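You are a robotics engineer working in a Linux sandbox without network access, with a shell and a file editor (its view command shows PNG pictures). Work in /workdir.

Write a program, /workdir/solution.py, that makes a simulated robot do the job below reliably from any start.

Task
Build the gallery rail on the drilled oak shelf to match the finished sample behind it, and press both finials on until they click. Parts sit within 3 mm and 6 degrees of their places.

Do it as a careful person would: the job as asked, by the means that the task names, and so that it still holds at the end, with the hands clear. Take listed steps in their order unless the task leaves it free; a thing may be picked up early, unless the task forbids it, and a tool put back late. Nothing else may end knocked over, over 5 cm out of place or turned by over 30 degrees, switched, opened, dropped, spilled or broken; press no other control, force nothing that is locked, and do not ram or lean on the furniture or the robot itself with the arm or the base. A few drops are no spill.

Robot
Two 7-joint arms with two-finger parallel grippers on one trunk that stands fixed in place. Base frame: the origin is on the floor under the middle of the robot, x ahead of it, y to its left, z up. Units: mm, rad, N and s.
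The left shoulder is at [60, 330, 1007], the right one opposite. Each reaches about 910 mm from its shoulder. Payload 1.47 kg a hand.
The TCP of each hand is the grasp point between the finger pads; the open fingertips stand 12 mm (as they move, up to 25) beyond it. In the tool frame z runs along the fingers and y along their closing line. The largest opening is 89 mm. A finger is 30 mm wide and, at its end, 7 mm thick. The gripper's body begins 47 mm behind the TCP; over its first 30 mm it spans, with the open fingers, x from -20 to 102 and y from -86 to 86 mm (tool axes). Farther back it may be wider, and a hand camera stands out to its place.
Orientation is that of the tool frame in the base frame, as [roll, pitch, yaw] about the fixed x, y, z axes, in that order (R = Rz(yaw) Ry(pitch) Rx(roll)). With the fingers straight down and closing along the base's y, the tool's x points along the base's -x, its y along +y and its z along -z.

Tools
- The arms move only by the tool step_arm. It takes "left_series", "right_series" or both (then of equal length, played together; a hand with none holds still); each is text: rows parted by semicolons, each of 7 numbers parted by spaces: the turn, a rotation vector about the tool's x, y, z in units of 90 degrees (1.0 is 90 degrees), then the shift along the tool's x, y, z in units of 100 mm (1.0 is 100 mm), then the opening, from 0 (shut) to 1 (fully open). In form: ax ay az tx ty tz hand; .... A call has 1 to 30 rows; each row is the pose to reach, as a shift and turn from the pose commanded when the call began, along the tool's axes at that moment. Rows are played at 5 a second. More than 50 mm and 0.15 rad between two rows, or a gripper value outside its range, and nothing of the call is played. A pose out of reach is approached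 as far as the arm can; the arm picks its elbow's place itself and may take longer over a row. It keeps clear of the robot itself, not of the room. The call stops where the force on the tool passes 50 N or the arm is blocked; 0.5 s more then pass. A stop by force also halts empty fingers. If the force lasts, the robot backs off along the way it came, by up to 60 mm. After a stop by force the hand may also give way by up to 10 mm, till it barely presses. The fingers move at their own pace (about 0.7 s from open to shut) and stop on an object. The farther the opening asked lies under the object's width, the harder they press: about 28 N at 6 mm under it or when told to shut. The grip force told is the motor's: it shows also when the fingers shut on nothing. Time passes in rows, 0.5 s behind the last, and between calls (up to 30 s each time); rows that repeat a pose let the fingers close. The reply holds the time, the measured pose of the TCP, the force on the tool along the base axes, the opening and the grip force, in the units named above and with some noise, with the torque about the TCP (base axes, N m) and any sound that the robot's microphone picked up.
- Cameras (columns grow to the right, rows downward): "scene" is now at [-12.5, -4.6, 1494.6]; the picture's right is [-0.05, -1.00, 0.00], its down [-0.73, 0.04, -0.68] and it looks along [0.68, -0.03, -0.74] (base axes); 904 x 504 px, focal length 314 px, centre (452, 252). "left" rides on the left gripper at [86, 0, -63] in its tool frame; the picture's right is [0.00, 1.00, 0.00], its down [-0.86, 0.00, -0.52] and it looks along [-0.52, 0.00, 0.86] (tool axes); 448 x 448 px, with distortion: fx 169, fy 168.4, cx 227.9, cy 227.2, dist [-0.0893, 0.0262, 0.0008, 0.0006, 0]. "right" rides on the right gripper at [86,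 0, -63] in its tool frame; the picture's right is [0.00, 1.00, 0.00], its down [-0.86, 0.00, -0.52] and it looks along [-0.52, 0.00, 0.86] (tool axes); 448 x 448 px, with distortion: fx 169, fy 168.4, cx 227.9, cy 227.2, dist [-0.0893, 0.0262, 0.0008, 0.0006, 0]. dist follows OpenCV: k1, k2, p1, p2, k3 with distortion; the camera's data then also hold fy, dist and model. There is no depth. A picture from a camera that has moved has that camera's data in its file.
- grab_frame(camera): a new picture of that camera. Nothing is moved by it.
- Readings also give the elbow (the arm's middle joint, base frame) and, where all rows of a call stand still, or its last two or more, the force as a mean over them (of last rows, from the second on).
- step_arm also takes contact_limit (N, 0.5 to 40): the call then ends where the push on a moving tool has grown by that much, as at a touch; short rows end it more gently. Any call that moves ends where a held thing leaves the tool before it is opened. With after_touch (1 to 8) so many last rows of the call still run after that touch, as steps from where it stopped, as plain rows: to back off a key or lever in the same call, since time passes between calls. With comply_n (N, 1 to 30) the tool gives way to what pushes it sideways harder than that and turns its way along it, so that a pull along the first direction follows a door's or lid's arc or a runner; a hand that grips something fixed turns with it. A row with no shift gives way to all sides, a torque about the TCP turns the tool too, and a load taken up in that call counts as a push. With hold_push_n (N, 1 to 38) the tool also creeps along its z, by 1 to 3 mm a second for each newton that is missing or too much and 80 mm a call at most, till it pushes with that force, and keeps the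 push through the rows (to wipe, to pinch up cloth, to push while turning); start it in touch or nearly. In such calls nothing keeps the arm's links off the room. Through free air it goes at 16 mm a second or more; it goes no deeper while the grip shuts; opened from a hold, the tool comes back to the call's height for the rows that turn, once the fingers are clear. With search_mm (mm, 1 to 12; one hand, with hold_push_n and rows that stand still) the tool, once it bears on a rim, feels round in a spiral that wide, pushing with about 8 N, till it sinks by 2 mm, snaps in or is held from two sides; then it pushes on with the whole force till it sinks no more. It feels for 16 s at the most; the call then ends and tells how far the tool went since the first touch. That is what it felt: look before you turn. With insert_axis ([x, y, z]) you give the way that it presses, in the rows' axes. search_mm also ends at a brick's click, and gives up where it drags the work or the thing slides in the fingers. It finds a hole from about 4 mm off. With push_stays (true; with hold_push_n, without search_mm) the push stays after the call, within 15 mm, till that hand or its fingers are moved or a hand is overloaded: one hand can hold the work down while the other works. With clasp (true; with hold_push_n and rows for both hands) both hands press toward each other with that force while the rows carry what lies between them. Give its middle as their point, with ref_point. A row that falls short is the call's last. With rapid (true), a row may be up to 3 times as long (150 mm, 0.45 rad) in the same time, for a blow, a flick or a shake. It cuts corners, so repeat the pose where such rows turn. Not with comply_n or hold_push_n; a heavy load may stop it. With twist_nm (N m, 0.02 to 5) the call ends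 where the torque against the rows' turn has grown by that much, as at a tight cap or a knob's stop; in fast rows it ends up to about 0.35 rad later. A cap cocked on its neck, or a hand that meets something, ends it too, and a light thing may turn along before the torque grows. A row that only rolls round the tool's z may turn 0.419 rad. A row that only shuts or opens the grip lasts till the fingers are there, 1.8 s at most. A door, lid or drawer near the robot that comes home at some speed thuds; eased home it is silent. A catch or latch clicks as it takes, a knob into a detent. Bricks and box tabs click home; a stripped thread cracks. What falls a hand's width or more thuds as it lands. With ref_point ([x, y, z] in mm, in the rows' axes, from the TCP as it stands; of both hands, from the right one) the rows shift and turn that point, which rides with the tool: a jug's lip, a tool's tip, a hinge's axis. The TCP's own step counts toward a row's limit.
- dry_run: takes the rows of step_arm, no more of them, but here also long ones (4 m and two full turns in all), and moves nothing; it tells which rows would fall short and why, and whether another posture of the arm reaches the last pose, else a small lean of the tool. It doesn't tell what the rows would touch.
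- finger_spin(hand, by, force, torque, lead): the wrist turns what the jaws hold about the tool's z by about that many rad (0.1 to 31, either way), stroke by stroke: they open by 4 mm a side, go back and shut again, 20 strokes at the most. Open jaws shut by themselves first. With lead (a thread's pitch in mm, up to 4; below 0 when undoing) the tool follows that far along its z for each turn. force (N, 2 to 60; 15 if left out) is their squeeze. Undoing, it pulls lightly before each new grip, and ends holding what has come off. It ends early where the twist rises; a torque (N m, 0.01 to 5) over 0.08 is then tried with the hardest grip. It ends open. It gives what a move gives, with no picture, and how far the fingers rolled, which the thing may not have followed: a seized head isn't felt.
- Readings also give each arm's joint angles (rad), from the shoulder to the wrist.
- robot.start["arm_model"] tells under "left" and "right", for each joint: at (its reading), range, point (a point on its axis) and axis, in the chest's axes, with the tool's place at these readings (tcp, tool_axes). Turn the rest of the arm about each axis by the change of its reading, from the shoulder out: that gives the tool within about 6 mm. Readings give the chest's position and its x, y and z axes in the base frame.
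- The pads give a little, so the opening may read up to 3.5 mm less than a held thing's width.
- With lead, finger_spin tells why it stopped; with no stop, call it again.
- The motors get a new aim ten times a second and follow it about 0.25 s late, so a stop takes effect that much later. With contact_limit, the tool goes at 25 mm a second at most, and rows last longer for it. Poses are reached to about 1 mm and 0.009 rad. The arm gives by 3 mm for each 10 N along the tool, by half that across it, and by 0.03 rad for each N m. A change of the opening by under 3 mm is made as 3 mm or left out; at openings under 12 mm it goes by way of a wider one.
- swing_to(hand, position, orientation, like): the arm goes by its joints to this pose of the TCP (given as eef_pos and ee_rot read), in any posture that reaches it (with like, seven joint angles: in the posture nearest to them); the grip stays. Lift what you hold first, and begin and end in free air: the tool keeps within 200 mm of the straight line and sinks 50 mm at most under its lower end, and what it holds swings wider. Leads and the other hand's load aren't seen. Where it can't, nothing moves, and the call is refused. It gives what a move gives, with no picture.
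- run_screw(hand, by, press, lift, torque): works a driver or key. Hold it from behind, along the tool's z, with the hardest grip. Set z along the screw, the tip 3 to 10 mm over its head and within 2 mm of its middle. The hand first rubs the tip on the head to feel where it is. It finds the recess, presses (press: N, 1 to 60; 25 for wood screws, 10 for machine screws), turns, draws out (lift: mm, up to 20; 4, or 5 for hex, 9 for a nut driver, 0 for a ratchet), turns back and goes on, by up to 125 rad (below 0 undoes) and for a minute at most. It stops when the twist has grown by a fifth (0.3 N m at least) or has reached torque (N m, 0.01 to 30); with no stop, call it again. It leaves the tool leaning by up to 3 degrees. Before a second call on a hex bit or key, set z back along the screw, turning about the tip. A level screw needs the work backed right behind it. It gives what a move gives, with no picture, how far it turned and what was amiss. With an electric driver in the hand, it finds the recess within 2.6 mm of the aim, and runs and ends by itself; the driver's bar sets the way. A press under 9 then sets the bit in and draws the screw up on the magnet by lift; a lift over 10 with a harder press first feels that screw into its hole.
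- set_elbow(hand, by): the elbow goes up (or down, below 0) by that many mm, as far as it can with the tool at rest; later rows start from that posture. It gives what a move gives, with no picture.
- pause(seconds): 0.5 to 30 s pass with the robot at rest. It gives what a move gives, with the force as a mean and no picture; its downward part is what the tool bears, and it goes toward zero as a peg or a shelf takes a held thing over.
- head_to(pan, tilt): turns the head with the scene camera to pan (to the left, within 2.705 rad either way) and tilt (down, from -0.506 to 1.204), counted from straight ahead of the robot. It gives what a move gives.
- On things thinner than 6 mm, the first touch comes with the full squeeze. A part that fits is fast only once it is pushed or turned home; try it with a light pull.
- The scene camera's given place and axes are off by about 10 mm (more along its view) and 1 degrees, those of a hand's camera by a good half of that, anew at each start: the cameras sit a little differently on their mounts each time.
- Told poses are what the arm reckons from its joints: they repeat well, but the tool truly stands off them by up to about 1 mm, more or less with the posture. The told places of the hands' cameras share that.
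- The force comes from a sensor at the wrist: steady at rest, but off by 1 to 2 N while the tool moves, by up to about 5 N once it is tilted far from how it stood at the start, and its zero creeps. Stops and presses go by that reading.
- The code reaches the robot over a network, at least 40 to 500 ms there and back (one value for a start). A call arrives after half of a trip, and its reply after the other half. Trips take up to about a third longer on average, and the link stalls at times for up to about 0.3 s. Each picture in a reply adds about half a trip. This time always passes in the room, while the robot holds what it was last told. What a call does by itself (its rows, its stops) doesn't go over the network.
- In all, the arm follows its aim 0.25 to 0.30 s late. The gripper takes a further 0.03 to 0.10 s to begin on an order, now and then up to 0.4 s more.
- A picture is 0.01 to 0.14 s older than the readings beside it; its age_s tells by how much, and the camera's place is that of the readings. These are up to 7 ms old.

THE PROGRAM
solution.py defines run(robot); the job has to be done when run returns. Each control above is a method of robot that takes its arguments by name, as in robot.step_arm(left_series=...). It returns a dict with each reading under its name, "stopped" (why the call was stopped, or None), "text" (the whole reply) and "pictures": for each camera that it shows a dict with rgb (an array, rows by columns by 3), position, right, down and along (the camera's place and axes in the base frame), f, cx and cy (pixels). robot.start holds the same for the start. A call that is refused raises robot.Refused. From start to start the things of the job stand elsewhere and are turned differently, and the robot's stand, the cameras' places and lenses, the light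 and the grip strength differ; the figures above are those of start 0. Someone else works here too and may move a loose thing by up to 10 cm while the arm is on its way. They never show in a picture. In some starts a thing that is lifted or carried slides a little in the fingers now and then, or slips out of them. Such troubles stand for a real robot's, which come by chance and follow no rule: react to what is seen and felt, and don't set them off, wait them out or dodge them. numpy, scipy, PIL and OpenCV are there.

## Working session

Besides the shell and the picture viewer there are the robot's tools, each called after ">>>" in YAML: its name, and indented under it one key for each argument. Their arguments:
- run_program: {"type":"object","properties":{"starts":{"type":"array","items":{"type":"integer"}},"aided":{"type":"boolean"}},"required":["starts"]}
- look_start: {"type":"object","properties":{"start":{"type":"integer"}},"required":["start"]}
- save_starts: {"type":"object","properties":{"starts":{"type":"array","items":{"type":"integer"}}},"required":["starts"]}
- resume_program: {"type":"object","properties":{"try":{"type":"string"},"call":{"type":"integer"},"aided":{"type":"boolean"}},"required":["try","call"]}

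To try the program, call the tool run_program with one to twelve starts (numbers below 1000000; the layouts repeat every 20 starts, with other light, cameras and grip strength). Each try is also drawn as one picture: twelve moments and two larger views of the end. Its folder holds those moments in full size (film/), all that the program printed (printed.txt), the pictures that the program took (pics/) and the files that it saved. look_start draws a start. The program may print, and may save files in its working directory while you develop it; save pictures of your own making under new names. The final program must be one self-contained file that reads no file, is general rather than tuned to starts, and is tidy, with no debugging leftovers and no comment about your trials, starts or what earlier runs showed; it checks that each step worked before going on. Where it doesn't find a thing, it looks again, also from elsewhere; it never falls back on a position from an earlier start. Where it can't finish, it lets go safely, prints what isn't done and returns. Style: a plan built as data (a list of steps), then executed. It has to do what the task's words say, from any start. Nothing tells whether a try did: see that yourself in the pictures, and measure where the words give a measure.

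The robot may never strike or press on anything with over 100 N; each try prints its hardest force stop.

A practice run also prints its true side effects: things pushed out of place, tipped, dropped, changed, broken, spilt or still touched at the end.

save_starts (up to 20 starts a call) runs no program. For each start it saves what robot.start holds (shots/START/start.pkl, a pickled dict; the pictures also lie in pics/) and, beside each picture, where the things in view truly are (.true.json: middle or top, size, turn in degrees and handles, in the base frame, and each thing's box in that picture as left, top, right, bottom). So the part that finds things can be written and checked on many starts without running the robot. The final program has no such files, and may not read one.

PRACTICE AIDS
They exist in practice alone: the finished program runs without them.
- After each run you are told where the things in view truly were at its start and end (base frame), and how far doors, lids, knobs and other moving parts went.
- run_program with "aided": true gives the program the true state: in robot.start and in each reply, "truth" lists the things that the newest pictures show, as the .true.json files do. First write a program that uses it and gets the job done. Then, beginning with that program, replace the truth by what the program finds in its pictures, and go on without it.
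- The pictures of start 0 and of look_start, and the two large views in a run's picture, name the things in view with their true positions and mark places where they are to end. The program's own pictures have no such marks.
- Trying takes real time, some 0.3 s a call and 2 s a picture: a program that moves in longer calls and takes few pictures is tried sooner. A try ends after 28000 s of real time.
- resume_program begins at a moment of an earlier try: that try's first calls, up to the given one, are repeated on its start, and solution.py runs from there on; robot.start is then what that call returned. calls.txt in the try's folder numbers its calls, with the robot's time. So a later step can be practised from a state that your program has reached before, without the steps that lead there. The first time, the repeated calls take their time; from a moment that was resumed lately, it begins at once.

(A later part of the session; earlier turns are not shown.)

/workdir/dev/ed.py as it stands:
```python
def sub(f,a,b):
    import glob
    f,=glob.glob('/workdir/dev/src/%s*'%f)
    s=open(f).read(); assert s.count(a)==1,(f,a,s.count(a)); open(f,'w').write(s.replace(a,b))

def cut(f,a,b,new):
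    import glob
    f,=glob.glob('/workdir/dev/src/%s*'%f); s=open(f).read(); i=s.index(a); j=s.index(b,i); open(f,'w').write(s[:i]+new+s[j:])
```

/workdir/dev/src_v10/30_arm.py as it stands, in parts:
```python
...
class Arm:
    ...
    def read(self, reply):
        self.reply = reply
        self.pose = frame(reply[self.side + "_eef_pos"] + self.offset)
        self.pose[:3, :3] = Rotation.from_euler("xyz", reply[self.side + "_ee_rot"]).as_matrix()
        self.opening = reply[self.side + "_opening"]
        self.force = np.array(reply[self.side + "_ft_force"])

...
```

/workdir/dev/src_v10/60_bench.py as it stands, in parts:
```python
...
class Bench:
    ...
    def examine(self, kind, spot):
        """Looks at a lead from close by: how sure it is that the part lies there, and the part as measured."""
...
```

```bash
cd /workdir; sed -n 1440,1919p solution.py
```

```text
            if not arm.follow([frame(out) @ arm.aim], stride=5, contact_limit=10):
                raise Trouble(f"the {kind.name} is caught")
        else:
            arm.follow([raised(arm.aim, 4), raised(arm.aim, 14)])

    @staticmethod
    def close_on(arm, goal, away, grip, slack):
        """Goes the last bit to a grip and shuts the fingers; tells whether they met the part and nothing else."""
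        if not arm.follow([frame(away * (away @ (goal - arm.pose)[:3, 3])) @ arm.aim], stride=5, contact_limit=6):
            if away @ (arm.pose - goal)[:3, 3] > slack:
                return False
            arm.follow([frame(1.5 * away) @ arm.aim])
        arm.grip(0)
        return (grip.width - 2.5 if slack < 5 else 4) < arm.opening < grip.width + 6

    def lookout(self, arm, near):
        """A pose like the given one and near it, in which the load hangs low over bare table."""
        thing = arm.load
        shifts = np.array([(x, y, 0) for x in range(-312, 97, 12) for y in range(-240, 241, 12)], float)
        poses = np.tile(near, (len(shifts), 1, 1))
        poses[:, :3, 3] += shifts
        poses[:, 2, 3] += arm.shortfall(poses, self.relief()) + 1
        eyes, points = (poses @ arm.mount)[:, None, :3, 3], place(poses @ thing.local, thing.kind.skin[::7])
        behind = eyes + (points - eyes) * (eyes[..., 2:] - self.table) / (eyes - points)[..., 2:]
        room = self.room(np.concatenate([behind, points], axis=1), thing)
        cost = norm(shifts, axis=1) + 2 * poses[:, 2, 3] + 100 * arm.strain(poses)
        cost += 3 * np.maximum(0, poses[:, 0, 3] - 760)
        return poses[np.argmin(cost + 25 * np.maximum(0, 16 - room).mean(axis=1))]

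    def check_load(self, arm, goal, doubtful):
        """Looks at the held part against bare table near its goal, to learn how it sits in the fingers.

        A peg shows little of its tilt and slide, and a finial none, so there a poor fit is no ground for doubt.
        """
        thing, kind = arm.load, arm.load.kind
        if kind is FINIAL and arm.slid:
            raise Trouble("the finial has shifted in the fingers")
        arm.travel(self.lookout(arm, goal.pose @ inv(thing.local)), self.relief())
        if arm.slid:
            arm.rise(SLIDE)
        view, others = arm.look(), self.others(thing)
        pads = view.tool @ frame((0, 0, fingertip(kind.width) - 9))
        pose, share = fit(thing, [view], others, FIRM, pads)
        if kind is not FINIAL and (arm.slid or not kind.round and (doubtful or share < 0.7)):
            swivels = [0] if kind.round else np.arange(-2, 3) * 600 / np.ptp(kind.corners[:, 0])
            guesses = [pads @ frame(lean=swivel) @ inv(pads) @ raised(thing.pose, -slide)
                       for slide in (-5, 0, 6, 12, 18) for swivel in swivels]
            other, better = best_fit(kind, guesses, [view], others, SLACK, pivot=pads)
            if better > max(share + 0.15 * (not arm.slid), 0.65):
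                pose, share = other, better
        if share > 0.4:
            thing.put(pose, arm)
        elif not kind.round:
            raise Trouble(f"the {kind.name} does not sit in the fingers as it should")
        arm.slid = False
        return view, share

    # ------------------------------------------------------------ putting

    def aim_at(self, arm, goal, entry, doubtful):
        """Measures load and goal anew, and leaves the load hanging over the goal."""
        thing, doubtful = arm.load, doubtful or arm.slid
        view, share = self.check_load(arm, goal, doubtful)
        arm.travel(raised(goal.pose @ inv(thing.local), entry + 30), self.relief())
        if goal.carrier:
            self.check_base(arm, goal, arm.look())
        arm.tare()
        if thing.kind in PEGS:
            self.gauge_peg(arm, goal, view, doubtful or share < 0.3)

    def gauge_peg(self, arm, goal, view, doubtful):
        """Touches the top beside the hole, which tells how far the peg's foot hangs down."""
        peg, entry = arm.load, ENTRY[arm.load.kind]
        aside = 8 * unit((goal.carrier.middle - goal.middle) * [1, 1, 0])
        arm.follow([frame(aside + (0, 0, entry + 10)) @ goal.pose @ inv(peg.local)], rest=2)
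        if arm.touch(40) and not arm.slid:
            error, at_first = (arm.pose @ [peg.local, arm.first_hold])[:, 2, 3] - goal.pose[2, 3] - entry
            if abs(error) > 2 > abs(at_first):
                peg.local, error = arm.first_hold, at_first
            peg.put(raised(peg.pose, -error), arm)
            if doubtful or abs(error) > 2:
                self.refit_peg(peg, view)
        arm.rise(goal.pose[2, 3] + entry + 6 - peg.pose[2, 3])

    def refit_peg(self, peg, view):
        """Looks for a held peg anywhere between the pads, once the height of its foot is known."""
        seen = view.tool @ peg.local
        foot = frame(seen[:3, 3] + peg.kind.foot * seen[:3, 2], tool_angles(view.tool)[0])
        feet = [foot @ frame((shift, 0, 0)) for shift in (0, -8, 8, -16, 16)]
        fits = [fit(Thing(peg.kind, at @ frame(lean=swivel) @ inv(foot) @ seen), [view], self.others(peg), PINNED, at)
                for at in feet for swivel in (0, -14, 14)]
        pose, share = fits[np.argmax([share - 0.15 * (index > 0) for index, (_, share) in enumerate(fits)])]
        if share > 0.7:
            peg.local = inv(view.tool) @ pose

    @staticmethod
    def seat(arm, goal, entry):
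        """Lowers the load, going where a chamfer pushes it; tells whether it went all the way down."""
        height, play = entry + 4, 1.2 if arm.load.kind in PEGS else 4
        for count, wiggle in enumerate(2 * WIGGLES):
            if not arm.touch(height + 7) or arm.slid:
                break
            height, push = arm.load.pose[2, 3] - goal.pose[2, 3], arm.force - arm.zero
            if height < play:
                return height > -play
            entered = height < entry - 0.9
            drag = DRIFT * push[2] * arm.inward[:2]
            deflected = norm(push[:2] - drag) > 0.2 * push[2] + 0.2 and norm(push[:2]) > 0.25 * push[2]
            if not (entered or deflected and count < 2):
                break
            arm.follow([frame((*(unit(push[:2]) if deflected else wiggle), 3)) @ arm.aim], rest=1)
        return False

    def ease_in(self, arm, goal):
        """Shifts the long rail outward and toward its low end, so that it cannot hang on a short rail's shoulder.

        Held near one end, that end is known to be down; else the tilt of the hand tells, or the other way is tried.
        """
        rail = arm.load
        outward = -self.shelf.pose[:3, 0]
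        downhill = np.sign(inv(rail.local)[0, 3] / 100 - np.degrees(rail.pose[2, 0])) * rail.pose[:3, 0]
        for shift in (1.3 * downhill + 1.3 * outward, -2.4 * downhill):
            arm.follow([frame(shift + 2.5 * UP) @ arm.aim], rest=1)
            arm.touch(9)
            if rail.pose[2, 3] < goal.pose[2, 3] + 2.6:
                return

    def put_down(self, arm, goal, entry):
        """Brings the load onto its place; entry is the height above it at which pins and holes first meet."""
        thing = arm.load
        for attempt, shifts in enumerate(RETRIES):
            self.aim_at(arm, goal, entry, attempt > 0)
            for shift in itertools.takewhile(lambda _: not arm.slid, shifts):
                key = place(thing.local, np.array([[0, 0, thing.kind.foot]]))[0]
                pose = frame((*shift, entry + 4)) @ goal.pose @ inv(thing.local)
                arm.settle(pose, key, 0.4 if entry else 2, 0.15 if thing.kind is LONG_RAIL else 0.4)
                if self.seat(arm, goal, entry):
                    return
                height = thing.pose[2, 3] - goal.pose[2, 3]
                arm.slid |= not -4 < height < entry + 3
                arm.rise(max(entry + 6 - height, 6))
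        raise Trouble(f"the {thing.kind.name} would not go onto its place")

    def let_go(self, arm, spot, gap):
        thing, arm.load = arm.load, None
        thing.local, thing.carrier, thing.rough = spot.local, spot.carrier, spot.rough
        arm.aim[2, 3] = arm.pose[2, 3]
        arm.grip(gap)
        arm.rise(45)

    def lay(self, arm, above):
        """Lowers the load from a pose just over the table until it touches, and lets go."""
        thing = arm.load
        arm.travel(above, self.relief())
        arm.rise(-35, stride=2, contact_limit=3)
        self.let_go(arm, Thing(thing.kind, thing.pose, rough=True), arm.opening + OPEN_BY)

    def unload(self, arm):
        """Gets a hand empty and clear: a peg goes back into its hole, else it is laid on the table like any part."""
        with suppress(Trouble):
            if arm.holding and self.origin.pegged:
                self.put_down(arm, self.origin, ENTRY[arm.load.kind])
                self.let_go(arm, self.origin, arm.opening + OPEN_BY)
        with suppress(Trouble):
            if arm.holding:
                pose = arm.taken_at @ frame(lean=25 * self.origin.pegged)
                pose[:3, 3] = min(arm.aim[0, 3], 600), arm.aim[1, 3], self.table
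                self.lay(arm, self.lookout(arm, pose))
        if arm.load:
            self.things.remove(arm.load)
            arm.load = None
        with suppress(Trouble):
            if not arm.parked:
                arm.grip(arm.gap or arm.opening + OPEN_BY)
                arm.rise(50)
                arm.park(self.floor)

    def withdraw(self):
        for arm in sorted(self.arms, key=lambda arm: arm.parked):
            self.unload(arm)

    def push(self, arm, start, shift, most=4):
        """Slides the shut fingers in beside a thing and moves them along, pushing no harder than most."""
        self.use(arm)
        arm.travel(start @ frame((0, 0, -HOVER)), self.floor, 0)
        if arm.follow([start], stride=5, contact_limit=4):
            arm.follow([frame(shift + 8 * unit(shift)) @ start], stride=4, contact_limit=most)
            arm.follow([frame(-3 * unit(shift)) @ arm.aim])
        arm.follow([arm.aim @ frame((0, 0, -HOVER))])

    def pass_over(self, giver, taker, grip):
        """Passes a rail from one hand to the other, which comes at it from a quarter turn further round."""
        rail = giver.load
        giver.travel(tool((580, 0, self.floor + 50), roll=-45 * giver.sign), self.relief())
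        goal = rail.pose @ grip.local
        taker.travel(goal @ frame((0, 0, -60)), self.floor, grip.gap)
        if not self.close_on(taker, goal, -goal[:3, 2], grip, 3.5):
            taker.grip(grip.gap)
            taker.follow([goal @ frame((0, 0, -60))])
            self.use(giver)
            raise Trouble(f"the {rail.kind.name} could not be passed to the other hand")
        taker.take(rail)
        giver.load = None
        giver.grip(giver.opening + OPEN_BY)
        giver.follow([giver.aim @ frame((0, 0, -60))])
        self.use(taker)

    # ------------------------------------------------------------ pressing

    def bear_on(self, thing, point, poses, gap, most):
        """Presses down on a point of a thing with the fingertips, until it clicks or the push has grown to most.

        Tells whether it clicked, and how far above their pose the fingers stayed.
        """
        ways = [Grip(pose, (roll / 25) ** 2, gap, gap + 20) for roll, pose in zip(ROLLS, poses)]
        cost, poses = self.access(thing, Thing(FINIAL, frame(point)), ways)
        index = np.unravel_index(np.argmin(cost + [way.cost for way in ways]), cost.shape)
        if cost[index] == np.inf:
            raise Trouble(f"the {thing.kind.name} cannot be reached to press on it")
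        arm, pose = self.arms[index[0]], poses[index]
        self.use(arm)
        arm.travel(raised(pose, 30), self.floor, gap)
        arm.settle(raised(pose, 12), PAD.mean(axis=0), 0.8)
        arm.tare()
        push, clicked, moving = 0.0, False, True
        while moving and not clicked and push < most and arm.pose[2, 3] > pose[2, 3] - 12:
            drift, step = (arm.pose - pose)[:3, 3] * [1, 1, 0], 3 if push < 36 else 1.5
            shift = step * (DRIFT * arm.inward * (push > 1) - UP) - 0.5 * drift
            moving = arm.follow([frame(shift) @ arm.aim], rest=2) and arm.aim[2, 3] > pose[2, 3] - 60
            push = (arm.force - arm.zero)[2]
            clicked = any(sound in arm.reply.get("heard", "") for sound in ("snap", "click"))
        height = arm.pose[2, 3] - pose[2, 3]
        arm.follow([raised(pose, max(height, 0) + 2)], stride=10)
        arm.follow([raised(pose, 40)], 30)
        return clicked, height

    def click_on(self, finial):
        """Presses on a finial with its top nested between the fingertips; tells whether it clicked.

        Slanted fingers are set a little short, or they would push the post over outward.
        """
        poses = [tool((0, -np.sign(roll), 15), 0, 0, roll) @ frame((0, 0, -7 - fingertip(NEST))) for roll in ROLLS]
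        return self.bear_on(finial, finial.pose[:3, 3], poses, NEST, 44)[0]

    def tamp(self, rail, point):
        """Presses on a rail's top with the edge of the shut fingers; tells how far it stands proud."""
        poses = [tool(0, 0, 0, roll) @ frame((0, -2 * np.sign(roll), -fingertip(0))) for roll in ROLLS]
        return self.bear_on(rail, point, poses, 0, 7)[1]

# ---------------------------------------------------------------- the job

MOVES, MISHAPS, PROUD = 70, 14, 2.5
FAR, DRAW = 775.0, 36.0  # a long rail that is to lie beyond FAR is hard to reach, so the shelf is drawn nearer
GIVE = 9.0  # of the arm, as it draws the shelf


class Step:
    """Something to do for one of some goals on the shelf. Steps of one stage may be done in any order."""

    def __init__(self, stage, text, action, goals):
        self.stage, self.text, self.action, self.goals = stage, text, action, goals
        self.kind, self.thing, self.setbacks = goals[0].kind, None, 0


class Builder(Handler):
    """Works through a plan, and picks up again after a mishap."""
    plan = ()

    @property
    def todo(self):
        return [step for step in self.plan if step.thing not in self.things]

    @property
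    def stage(self):
        return [step for step in self.todo if step.stage == self.todo[0].stage]

    @property
    def unplaced(self):
        return [thing for thing in self.things if thing.kind in PARTS and all(thing is not s.thing for s in self.plan)]

    def goals_for(self, kind):
        return [goal for step in self.todo if step.kind is kind for goal in step.goals]

    def build(self, plan):
        self.plan, mishaps, stocked = plan, 0, True
        for _ in range(MOVES):
            if not self.todo or mishaps > MISHAPS:
                return
            try:
                if not stocked:
                    seats = [step.goals[0] for step in self.stage if step.action is Builder.bring]
                    self.take_stock((0, 40, -40)[(mishaps - 1) % 3], seats)
                    stocked = True
                self.advance()
            except Trouble as trouble:
                print(f"Mishap: {trouble}.")
                mishaps, stocked = mishaps + 1, False
                self.withdraw()

    def advance(self):
        """Makes the most urgent move that there is a way for."""
        needed = [thing for thing in self.unplaced if any(thing.kind is step.kind for step in self.stage)]
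        moves = [(Builder.clear_away, thing) for thing in self.unplaced if thing.rough and self.doubt(thing) < 0.15]
        moves += [(step.action, step) for step in self.stage]
        moves += [(Builder.turn_over, thing) for thing in needed if thing.overturned and not thing.rough]
        moves += [(move, thing) for move in (Builder.clear_away, Builder.push_out) for thing in needed
                  if not thing.pegged]
        moves += [(Builder.clear_away, other) for thing in needed for other in self.unplaced
                  if other is not thing and not other.pegged and distance(other, thing) < 40]
        moves += [(Builder.shove, thing) for thing in needed if not thing.pegged]
        if not any(move(self, subject) for move, subject in moves):
            raise Trouble(f"no way to {self.todo[0].text}")

    def draw_in(self, step):
        """Draws the shelf toward the step's goal; two more tries are made if it lags far behind."""
        goal, = step.goals
        leg = self.draw_leg(goal)
        if leg.cost < np.inf:
            shift = (goal.middle - self.shelf.middle) @ goal.pose[:3, 0] + GIVE
            self.push(leg.arm, self.shelf.pose @ leg.grip.local, shift * goal.pose[:3, 0], 25)
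            self.shelf.local = goal.pose
            self.take_stock(0, ())
        step.setbacks += 1
        if norm(goal.middle - self.shelf.middle) < DRAW / 2 or step.setbacks > 2:
            step.thing = self.shelf
        return True

    def bring(self, step):
        """Brings a part to the step's goal, or one leg nearer to it."""
        things = [thing for thing in self.unplaced if thing.kind is step.kind and not (thing.rough or thing.overturned)]
        leg = Leg(np.inf)
        for relay in (False, True):
            for thing in things if leg.cost > RELAY_COST else ():
                in_the_way = [other for other in self.unplaced if other is not thing]
                goals = [goal for goal in step.goals if self.is_free(goal, in_the_way)]
                leg = cheapest([leg] + self.routes(thing, readings(thing), goals, relay))
        if leg.cost == np.inf:
            return False
        arm, thing = leg.arm, leg.thing
        met = [step for step in self.stage if step.kind is thing.kind and same_place(step.goals[0], leg.spot)]
        thing.put(leg.start.pose, thing.carrier)
        self.pick(arm, thing, leg.grip)
        self.put_down(arm, leg.goal, ENTRY[thing.kind] if met or thing.kind in PEGS else 0.0)
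        if met and thing.kind is LONG_RAIL:
            self.ease_in(arm, leg.goal)
        self.let_go(arm, leg.spot, leg.grip.gap)
        if thing.kind.round and thing.carrier:
            arm.grip(FULL_GAP)
            if not self.is_there(thing, [arm.look()]):
                self.things.remove(thing)
                raise Trouble(f"the {thing.kind.name} did not stay where it was put")
        for step in met:
            step.thing = thing
        return True

    def press(self, step):
        finial = next(thing for thing in self.things if thing.kind is FINIAL and same_place(thing, step.goals[0]))
        if not self.click_on(finial):
            raise Trouble("a finial did not click")
        step.thing = finial
        return True

    def bed_in(self, step):
        """Presses a rail down at the step's spot. A long rail that stays proud is laid anew, then from the table."""
        spot, = step.goals
        laying = min((other for other in self.plan if other.kind is step.kind and other.action is Builder.bring),
                     key=lambda other: norm(other.thing.middle - spot.middle))
        rail = laying.thing
        for _ in range(2):
            height = self.tamp(rail, spot.pose[:3, 3] + RAIL_HEIGHT * UP)
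            if height < PROUD:
                break
        if height < -7:
            self.things.remove(rail)
            raise Trouble(f"the {step.kind.name} is not where it was laid")
        if height >= PROUD:
            if step.kind is LONG_RAIL:
                laying.setbacks += 1
                rail.rough = laying.setbacks % 2 == 0
                for other in self.plan:
                    other.thing = None if other.thing is rail else other.thing
            raise Trouble(f"the {step.kind.name} stands proud")
        step.thing = rail
        return True

    def clear_away(self, thing):
        """Lays a part on a roomy spot of the bare table."""
        ways = rough_grips(thing.kind, thing.bed)
        cost, takes = self.access(thing, Thing(thing.kind, thing.pose, rough=True), ways)
        cost = (cost + self.misgiving(takes)).min(axis=0) + [way.cost for way in ways]
        ways = [ways[index] for index in np.argsort(cost)[:24] if cost[index] < np.inf]
        leg = self.table_leg(thing, thing.bed, ways, self.goals_for(thing.kind)) if ways else Leg(np.inf)
        if leg.cost < np.inf:
            thing.rough = True
            self.pick(leg.arm, thing, leg.grip)
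            self.lay_out(leg)
        return leg.cost < np.inf

    def push_out(self, thing):
        """Pushes a part away from whatever keeps the fingers off it."""
        leg = self.push_leg(thing)
        if leg.cost < np.inf:
            self.push(leg.arm, thing.pose @ leg.grip.local, leg.spot.middle - thing.middle)
            self.find_again(thing, leg.spot)
        return leg.cost < np.inf

    def shove(self, thing):
        """The last resort for a part that is wedged in; nothing near it is known any more afterward."""
        leg = self.shove_leg(thing)
        if leg.cost < np.inf:
            self.things.remove(thing)
            self.push(leg.arm, thing.pose @ leg.grip.local, leg.spot.middle - thing.middle)
            raise Trouble(f"the {thing.kind.name} was wedged in and had to be shoved")
        return False

    def turn_over(self, rail):
        """Gives a rail that lies on its side or back a quarter turn."""
        leg, grip, bed = self.handover(rail, rail)
        if leg.cost < np.inf:
            taker = next(arm for arm in self.arms if arm is not leg.arm)
            self.pick(leg.arm, rail, leg.grip)
            self.pass_over(leg.arm, taker, grip)
            self.lay_out(self.table_leg(rail, bed, [grip], self.goals_for(rail.kind), taker))
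        return leg.cost < np.inf

    def lay_out(self, leg):
        """Ends a leg onto the table, and measures the part there."""
        if leg.cost == np.inf:
            raise Trouble("there is no room on the table")
        self.used_spots.append(leg.spot)
        self.lay(leg.arm, raised(leg.goal.pose @ inv(leg.thing.local), 15))
        self.find_again(leg.thing, leg.spot)

    def find_again(self, thing, spot):
        """Measures a part that was left at about a spot."""
        self.things.remove(thing)
        there = spot.pose @ inv(spot.bed)
        score, thing = self.examine(thing.kind, np.r_[there[:3, 3], heading(there[:, 0]), 0])
        if thing.rough:
            raise Trouble(f"the {thing.kind.name} did not stay where it was left")
        self.things.append(thing)


def make_plan(bench):
    """Pegs first, from the far end toward the rack; the short rails lie under the long one's laps."""
    def goals(kind, *poses):
        return [Thing(kind, pose, bench.shelf) for pose in poses]

    plan, excess = [], (bench.shelf.pose @ frame((-62, 0, 0)))[0, 3] - FAR
    if excess > 10 and bench.shelf.pose[0, 0] < 0:
        nearer = Thing(SHELF, bench.shelf.pose @ frame((min(excess, DRAW), 0, 0)))
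        plan.append(Step(0, "draw the shelf within reach", Builder.draw_in, [nearer]))
    for hole in sorted(SHELF.holes, key=lambda hole: -norm(place(bench.shelf.pose, hole[None]) - bench.rack.middle)):
        kind = POST if hole[0] < 0 and abs(hole[1]) > 150 else SPINDLE
        plan.append(Step(1, f"stand a {kind.name}", Builder.bring, goals(kind, frame(hole))))
    for y in (-180, 180):
        plan.append(Step(2, "lay a short rail", Builder.bring, goals(SHORT_RAIL, frame((0, y, PEG_BODY)))))
    either_way = [frame((-62, 0, PEG_BODY), yaw) for yaw in (90, -90)]
    plan.append(Step(3, "lay the long rail", Builder.bring, goals(LONG_RAIL, *either_way)))
    for y in (144, -144):
        plan.append(Step(4, "press the long rail down", Builder.bed_in, goals(LONG_RAIL, frame((-62, y, PEG_BODY)))))
    for stage, y in ((5, -180), (7, 180)):
        seat = goals(FINIAL, frame((-62, y, PEG_BODY + RAIL_HEIGHT)))
        plan.append(Step(stage, "set a finial on its post", Builder.bring, seat))
        plan.append(Step(stage + 1, "press a finial home", Builder.press, seat))
    for y in (180, -180):
        plan.append(Step(9, "press a short rail down", Builder.bed_in, goals(SHORT_RAIL, frame((40, y, PEG_BODY)))))
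    return plan


def run(robot):
    builder = Builder(robot)
    try:
        builder.survey()
        builder.build(make_plan(builder))
    except Exception as error:
        print(f"The gallery rail is not finished: {error}.")
    builder.withdraw()
    for step in builder.todo:
        print(f"Not done: {step.text}.")
```

```bash
cd /workdir; tail -c 1500 runs/044_start470/printed.txt; ls runs/044_start470 runs/044_start470/film
```

```text
{('spindle', 3): 10, ('short rail', 1): 3, ('long rail', 1): 9}
Mishap: the spindle slipped out of the fingers.
Mishap: the short rail slipped out of the fingers.
Mishap: the long rail slipped out of the fingers.
Mishap: the long rail stands proud.
Mishap: the long rail stands proud.
runs/044_start470:
calls.txt
ck0064.pkl
ck0091.pkl
ck0124.pkl
ck0153.pkl
ck0183.pkl
ck0224.pkl
ck0242.pkl
ck0270.pkl
ck0294.pkl
ck0326.pkl
ck0354.pkl
ck0383.pkl
ck0409.pkl
ck0433.pkl
ck0474.pkl
ck0492.pkl
ck0513.pkl
ck0537.pkl
ck0581.pkl
ck0618.pkl
ck0629.pkl
ck0675.pkl
ck0752.pkl
ck0763.pkl
ck0827.pkl
ck0847.pkl
ck0884.pkl
ck0896.pkl
ck0910.pkl
ck0931.pkl
ck0943.pkl
ck0980.pkl
ck0996.pkl
ck1008.pkl
film
film.png
log.txt
moves.pkl
pics
printed.txt
solution.py
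v000.pkl
v001.pkl
v002.pkl
v003.pkl
v004.pkl
v005.pkl
v006.pkl
v007.pkl
v008.pkl
v009.pkl
v010.pkl
v011.pkl
v012.pkl
v013.pkl
v014.pkl
v015.pkl
v016.pkl
v017.pkl
v018.pkl
v019.pkl
v020.pkl
v021.pkl
v022.pkl
v023.pkl
v024.pkl
v025.pkl
v026.pkl
v027.pkl
v028.pkl
v029.pkl
v030.pkl
v031.pkl
v032.pkl
v033.pkl
v034.pkl
v035.pkl
v036.pkl
v037.pkl
v038.pkl
v039.pkl
v040.pkl
v041.pkl
v042.pkl
v043.pkl
v044.pkl
v045.pkl
v046.pkl
v047.pkl
v048.pkl
v049.pkl
v050.pkl
v051.pkl
v052.pkl
v053.pkl
v054.pkl
v055.pkl
v056.pkl
v057.pkl
v058.pkl
v059.pkl
v060.pkl
v061.pkl
v062.pkl
v063.pkl
v064.pkl
v065.pkl
v066.pkl
v067.pkl
v068.pkl
v069.pkl
v070.pkl
v071.pkl
v072.pkl
v073.pkl
v074.pkl
v075.pkl
v076.pkl
v077.pkl
v078.pkl
v079.pkl
v080.pkl
v081.pkl
v082.pkl
v083.pkl
v084.pkl
v085.pkl
v086.pkl
v087.pkl
v088.pkl
v089.pkl
v090.pkl
v091.pkl
v092.pkl
v093.pkl
v094.pkl
v095.pkl
v096.pkl
v097.pkl
v098.pkl
v099.pkl
v100.pkl
v101.pkl
v102.pkl
v103.pkl
v104.pkl
v105.pkl
v106.pkl
v107.pkl
v108.pkl
v109.pkl
v110.pkl
v111.pkl
v112.pkl
v113.pkl
v114.pkl
v115.pkl
v116.pkl
v117.pkl
v118.pkl
v119.pkl
v120.pkl
v121.pkl
v122.pkl
v123.pkl
v124.pkl
v125.pkl
v126.pkl
v127.pkl
v128.pkl
v129.pkl
v130.pkl
v131.pkl
v132.pkl
v133.pkl
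v134.pkl
v135.pkl
v136.pkl
v137.pkl
v138.pkl
v139.pkl
v140.pkl
v141.pkl
v142.pkl
v143.pkl
v144.pkl
v145.pkl
v146.pkl
v147.pkl
v148.pkl
v149.pkl
v150.pkl
v151.pkl
v152.pkl
v153.pkl
v154.pkl
v155.pkl
v156.pkl
v157.pkl
v158.pkl
v159.pkl
v160.pkl
v161.pkl
v162.pkl
v163.pkl
v164.pkl
v165.pkl
v166.pkl
v167.pkl
v168.pkl
v169.pkl
v170.pkl
v171.pkl
v172.pkl
v173.pkl
v174.pkl
v175.pkl
v176.pkl
v177.pkl

runs/044_start470/film:
00_0s.png
01_55s.png
02_106s.png
03_174s.png
04_274s.png
05_432s.png
06_699s.png
07_865s.png
08_1084s.png
09_1337s.png
10_1647s.png
11_1972s.png
```

```bash
cd /workdir; python - <<'EOF'
exec(open('/workdir/dev/ed.py').read())
sub('90',"        score, thing = self.examine(thing.kind, np.r_","        _, thing = self.examine(thing.kind, np.r_")
EOF
grep -n 'score' dev/src/90_run* ; tail -c 200 dev/src/80_work* | cat -A | tail -5; head -3 dev/src/90_run*; cat dev/make.sh
```

```text
199:        note("laid", score, thing.middle, thing.pose[2, :3], thing.rough)  #D
rs; tells how far it stands proud."""$
        poses = [tool(0, 0, 0, roll) @ frame((0, -2 * np.sign(roll), -fingertip(0))) for roll in ROLLS]$
        return self.bear_on(rail, point, poses, 0, 7)[1]$
$
# ---------------------------------------------------------------- the job

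MOVES, MISHAPS, PROUD = 70, 14, 2.5
#!/bin/bash
cd /workdir
if [ "$1" = final ]; then cat dev/src/*.py | grep -v '#D$' > solution.py; else cat dev/src/*.py dev/shim.py $1 > solution.py; fi
python -c "import ast;ast.parse(open('solution.py').read())" && wc -l solution.py
```

```bash
cd /workdir; sed -i 's/note("laid", score, /note("laid", /' dev/src/90_run*; echo >> dev/src/80_work.py; dev/make.sh final; grep -n -B3 '^# ------' solution.py | grep -A3 -B3 'the job'; python dev/unused.py; df -h /workdir | tail -1; cp -r dev/src dev/src_v11; md5sum solution.py
```

```text
1920 solution.py
1687-        return self.bear_on(rail, point, poses, 0, 7)[1]
1688-
1689-
1690:# ---------------------------------------------------------------- the job
unused run 1911
local unused outline up 137
/dev/vda        252G   19G   64G  23% /
e15371214354e14061486d1625ed5085  solution.py
```

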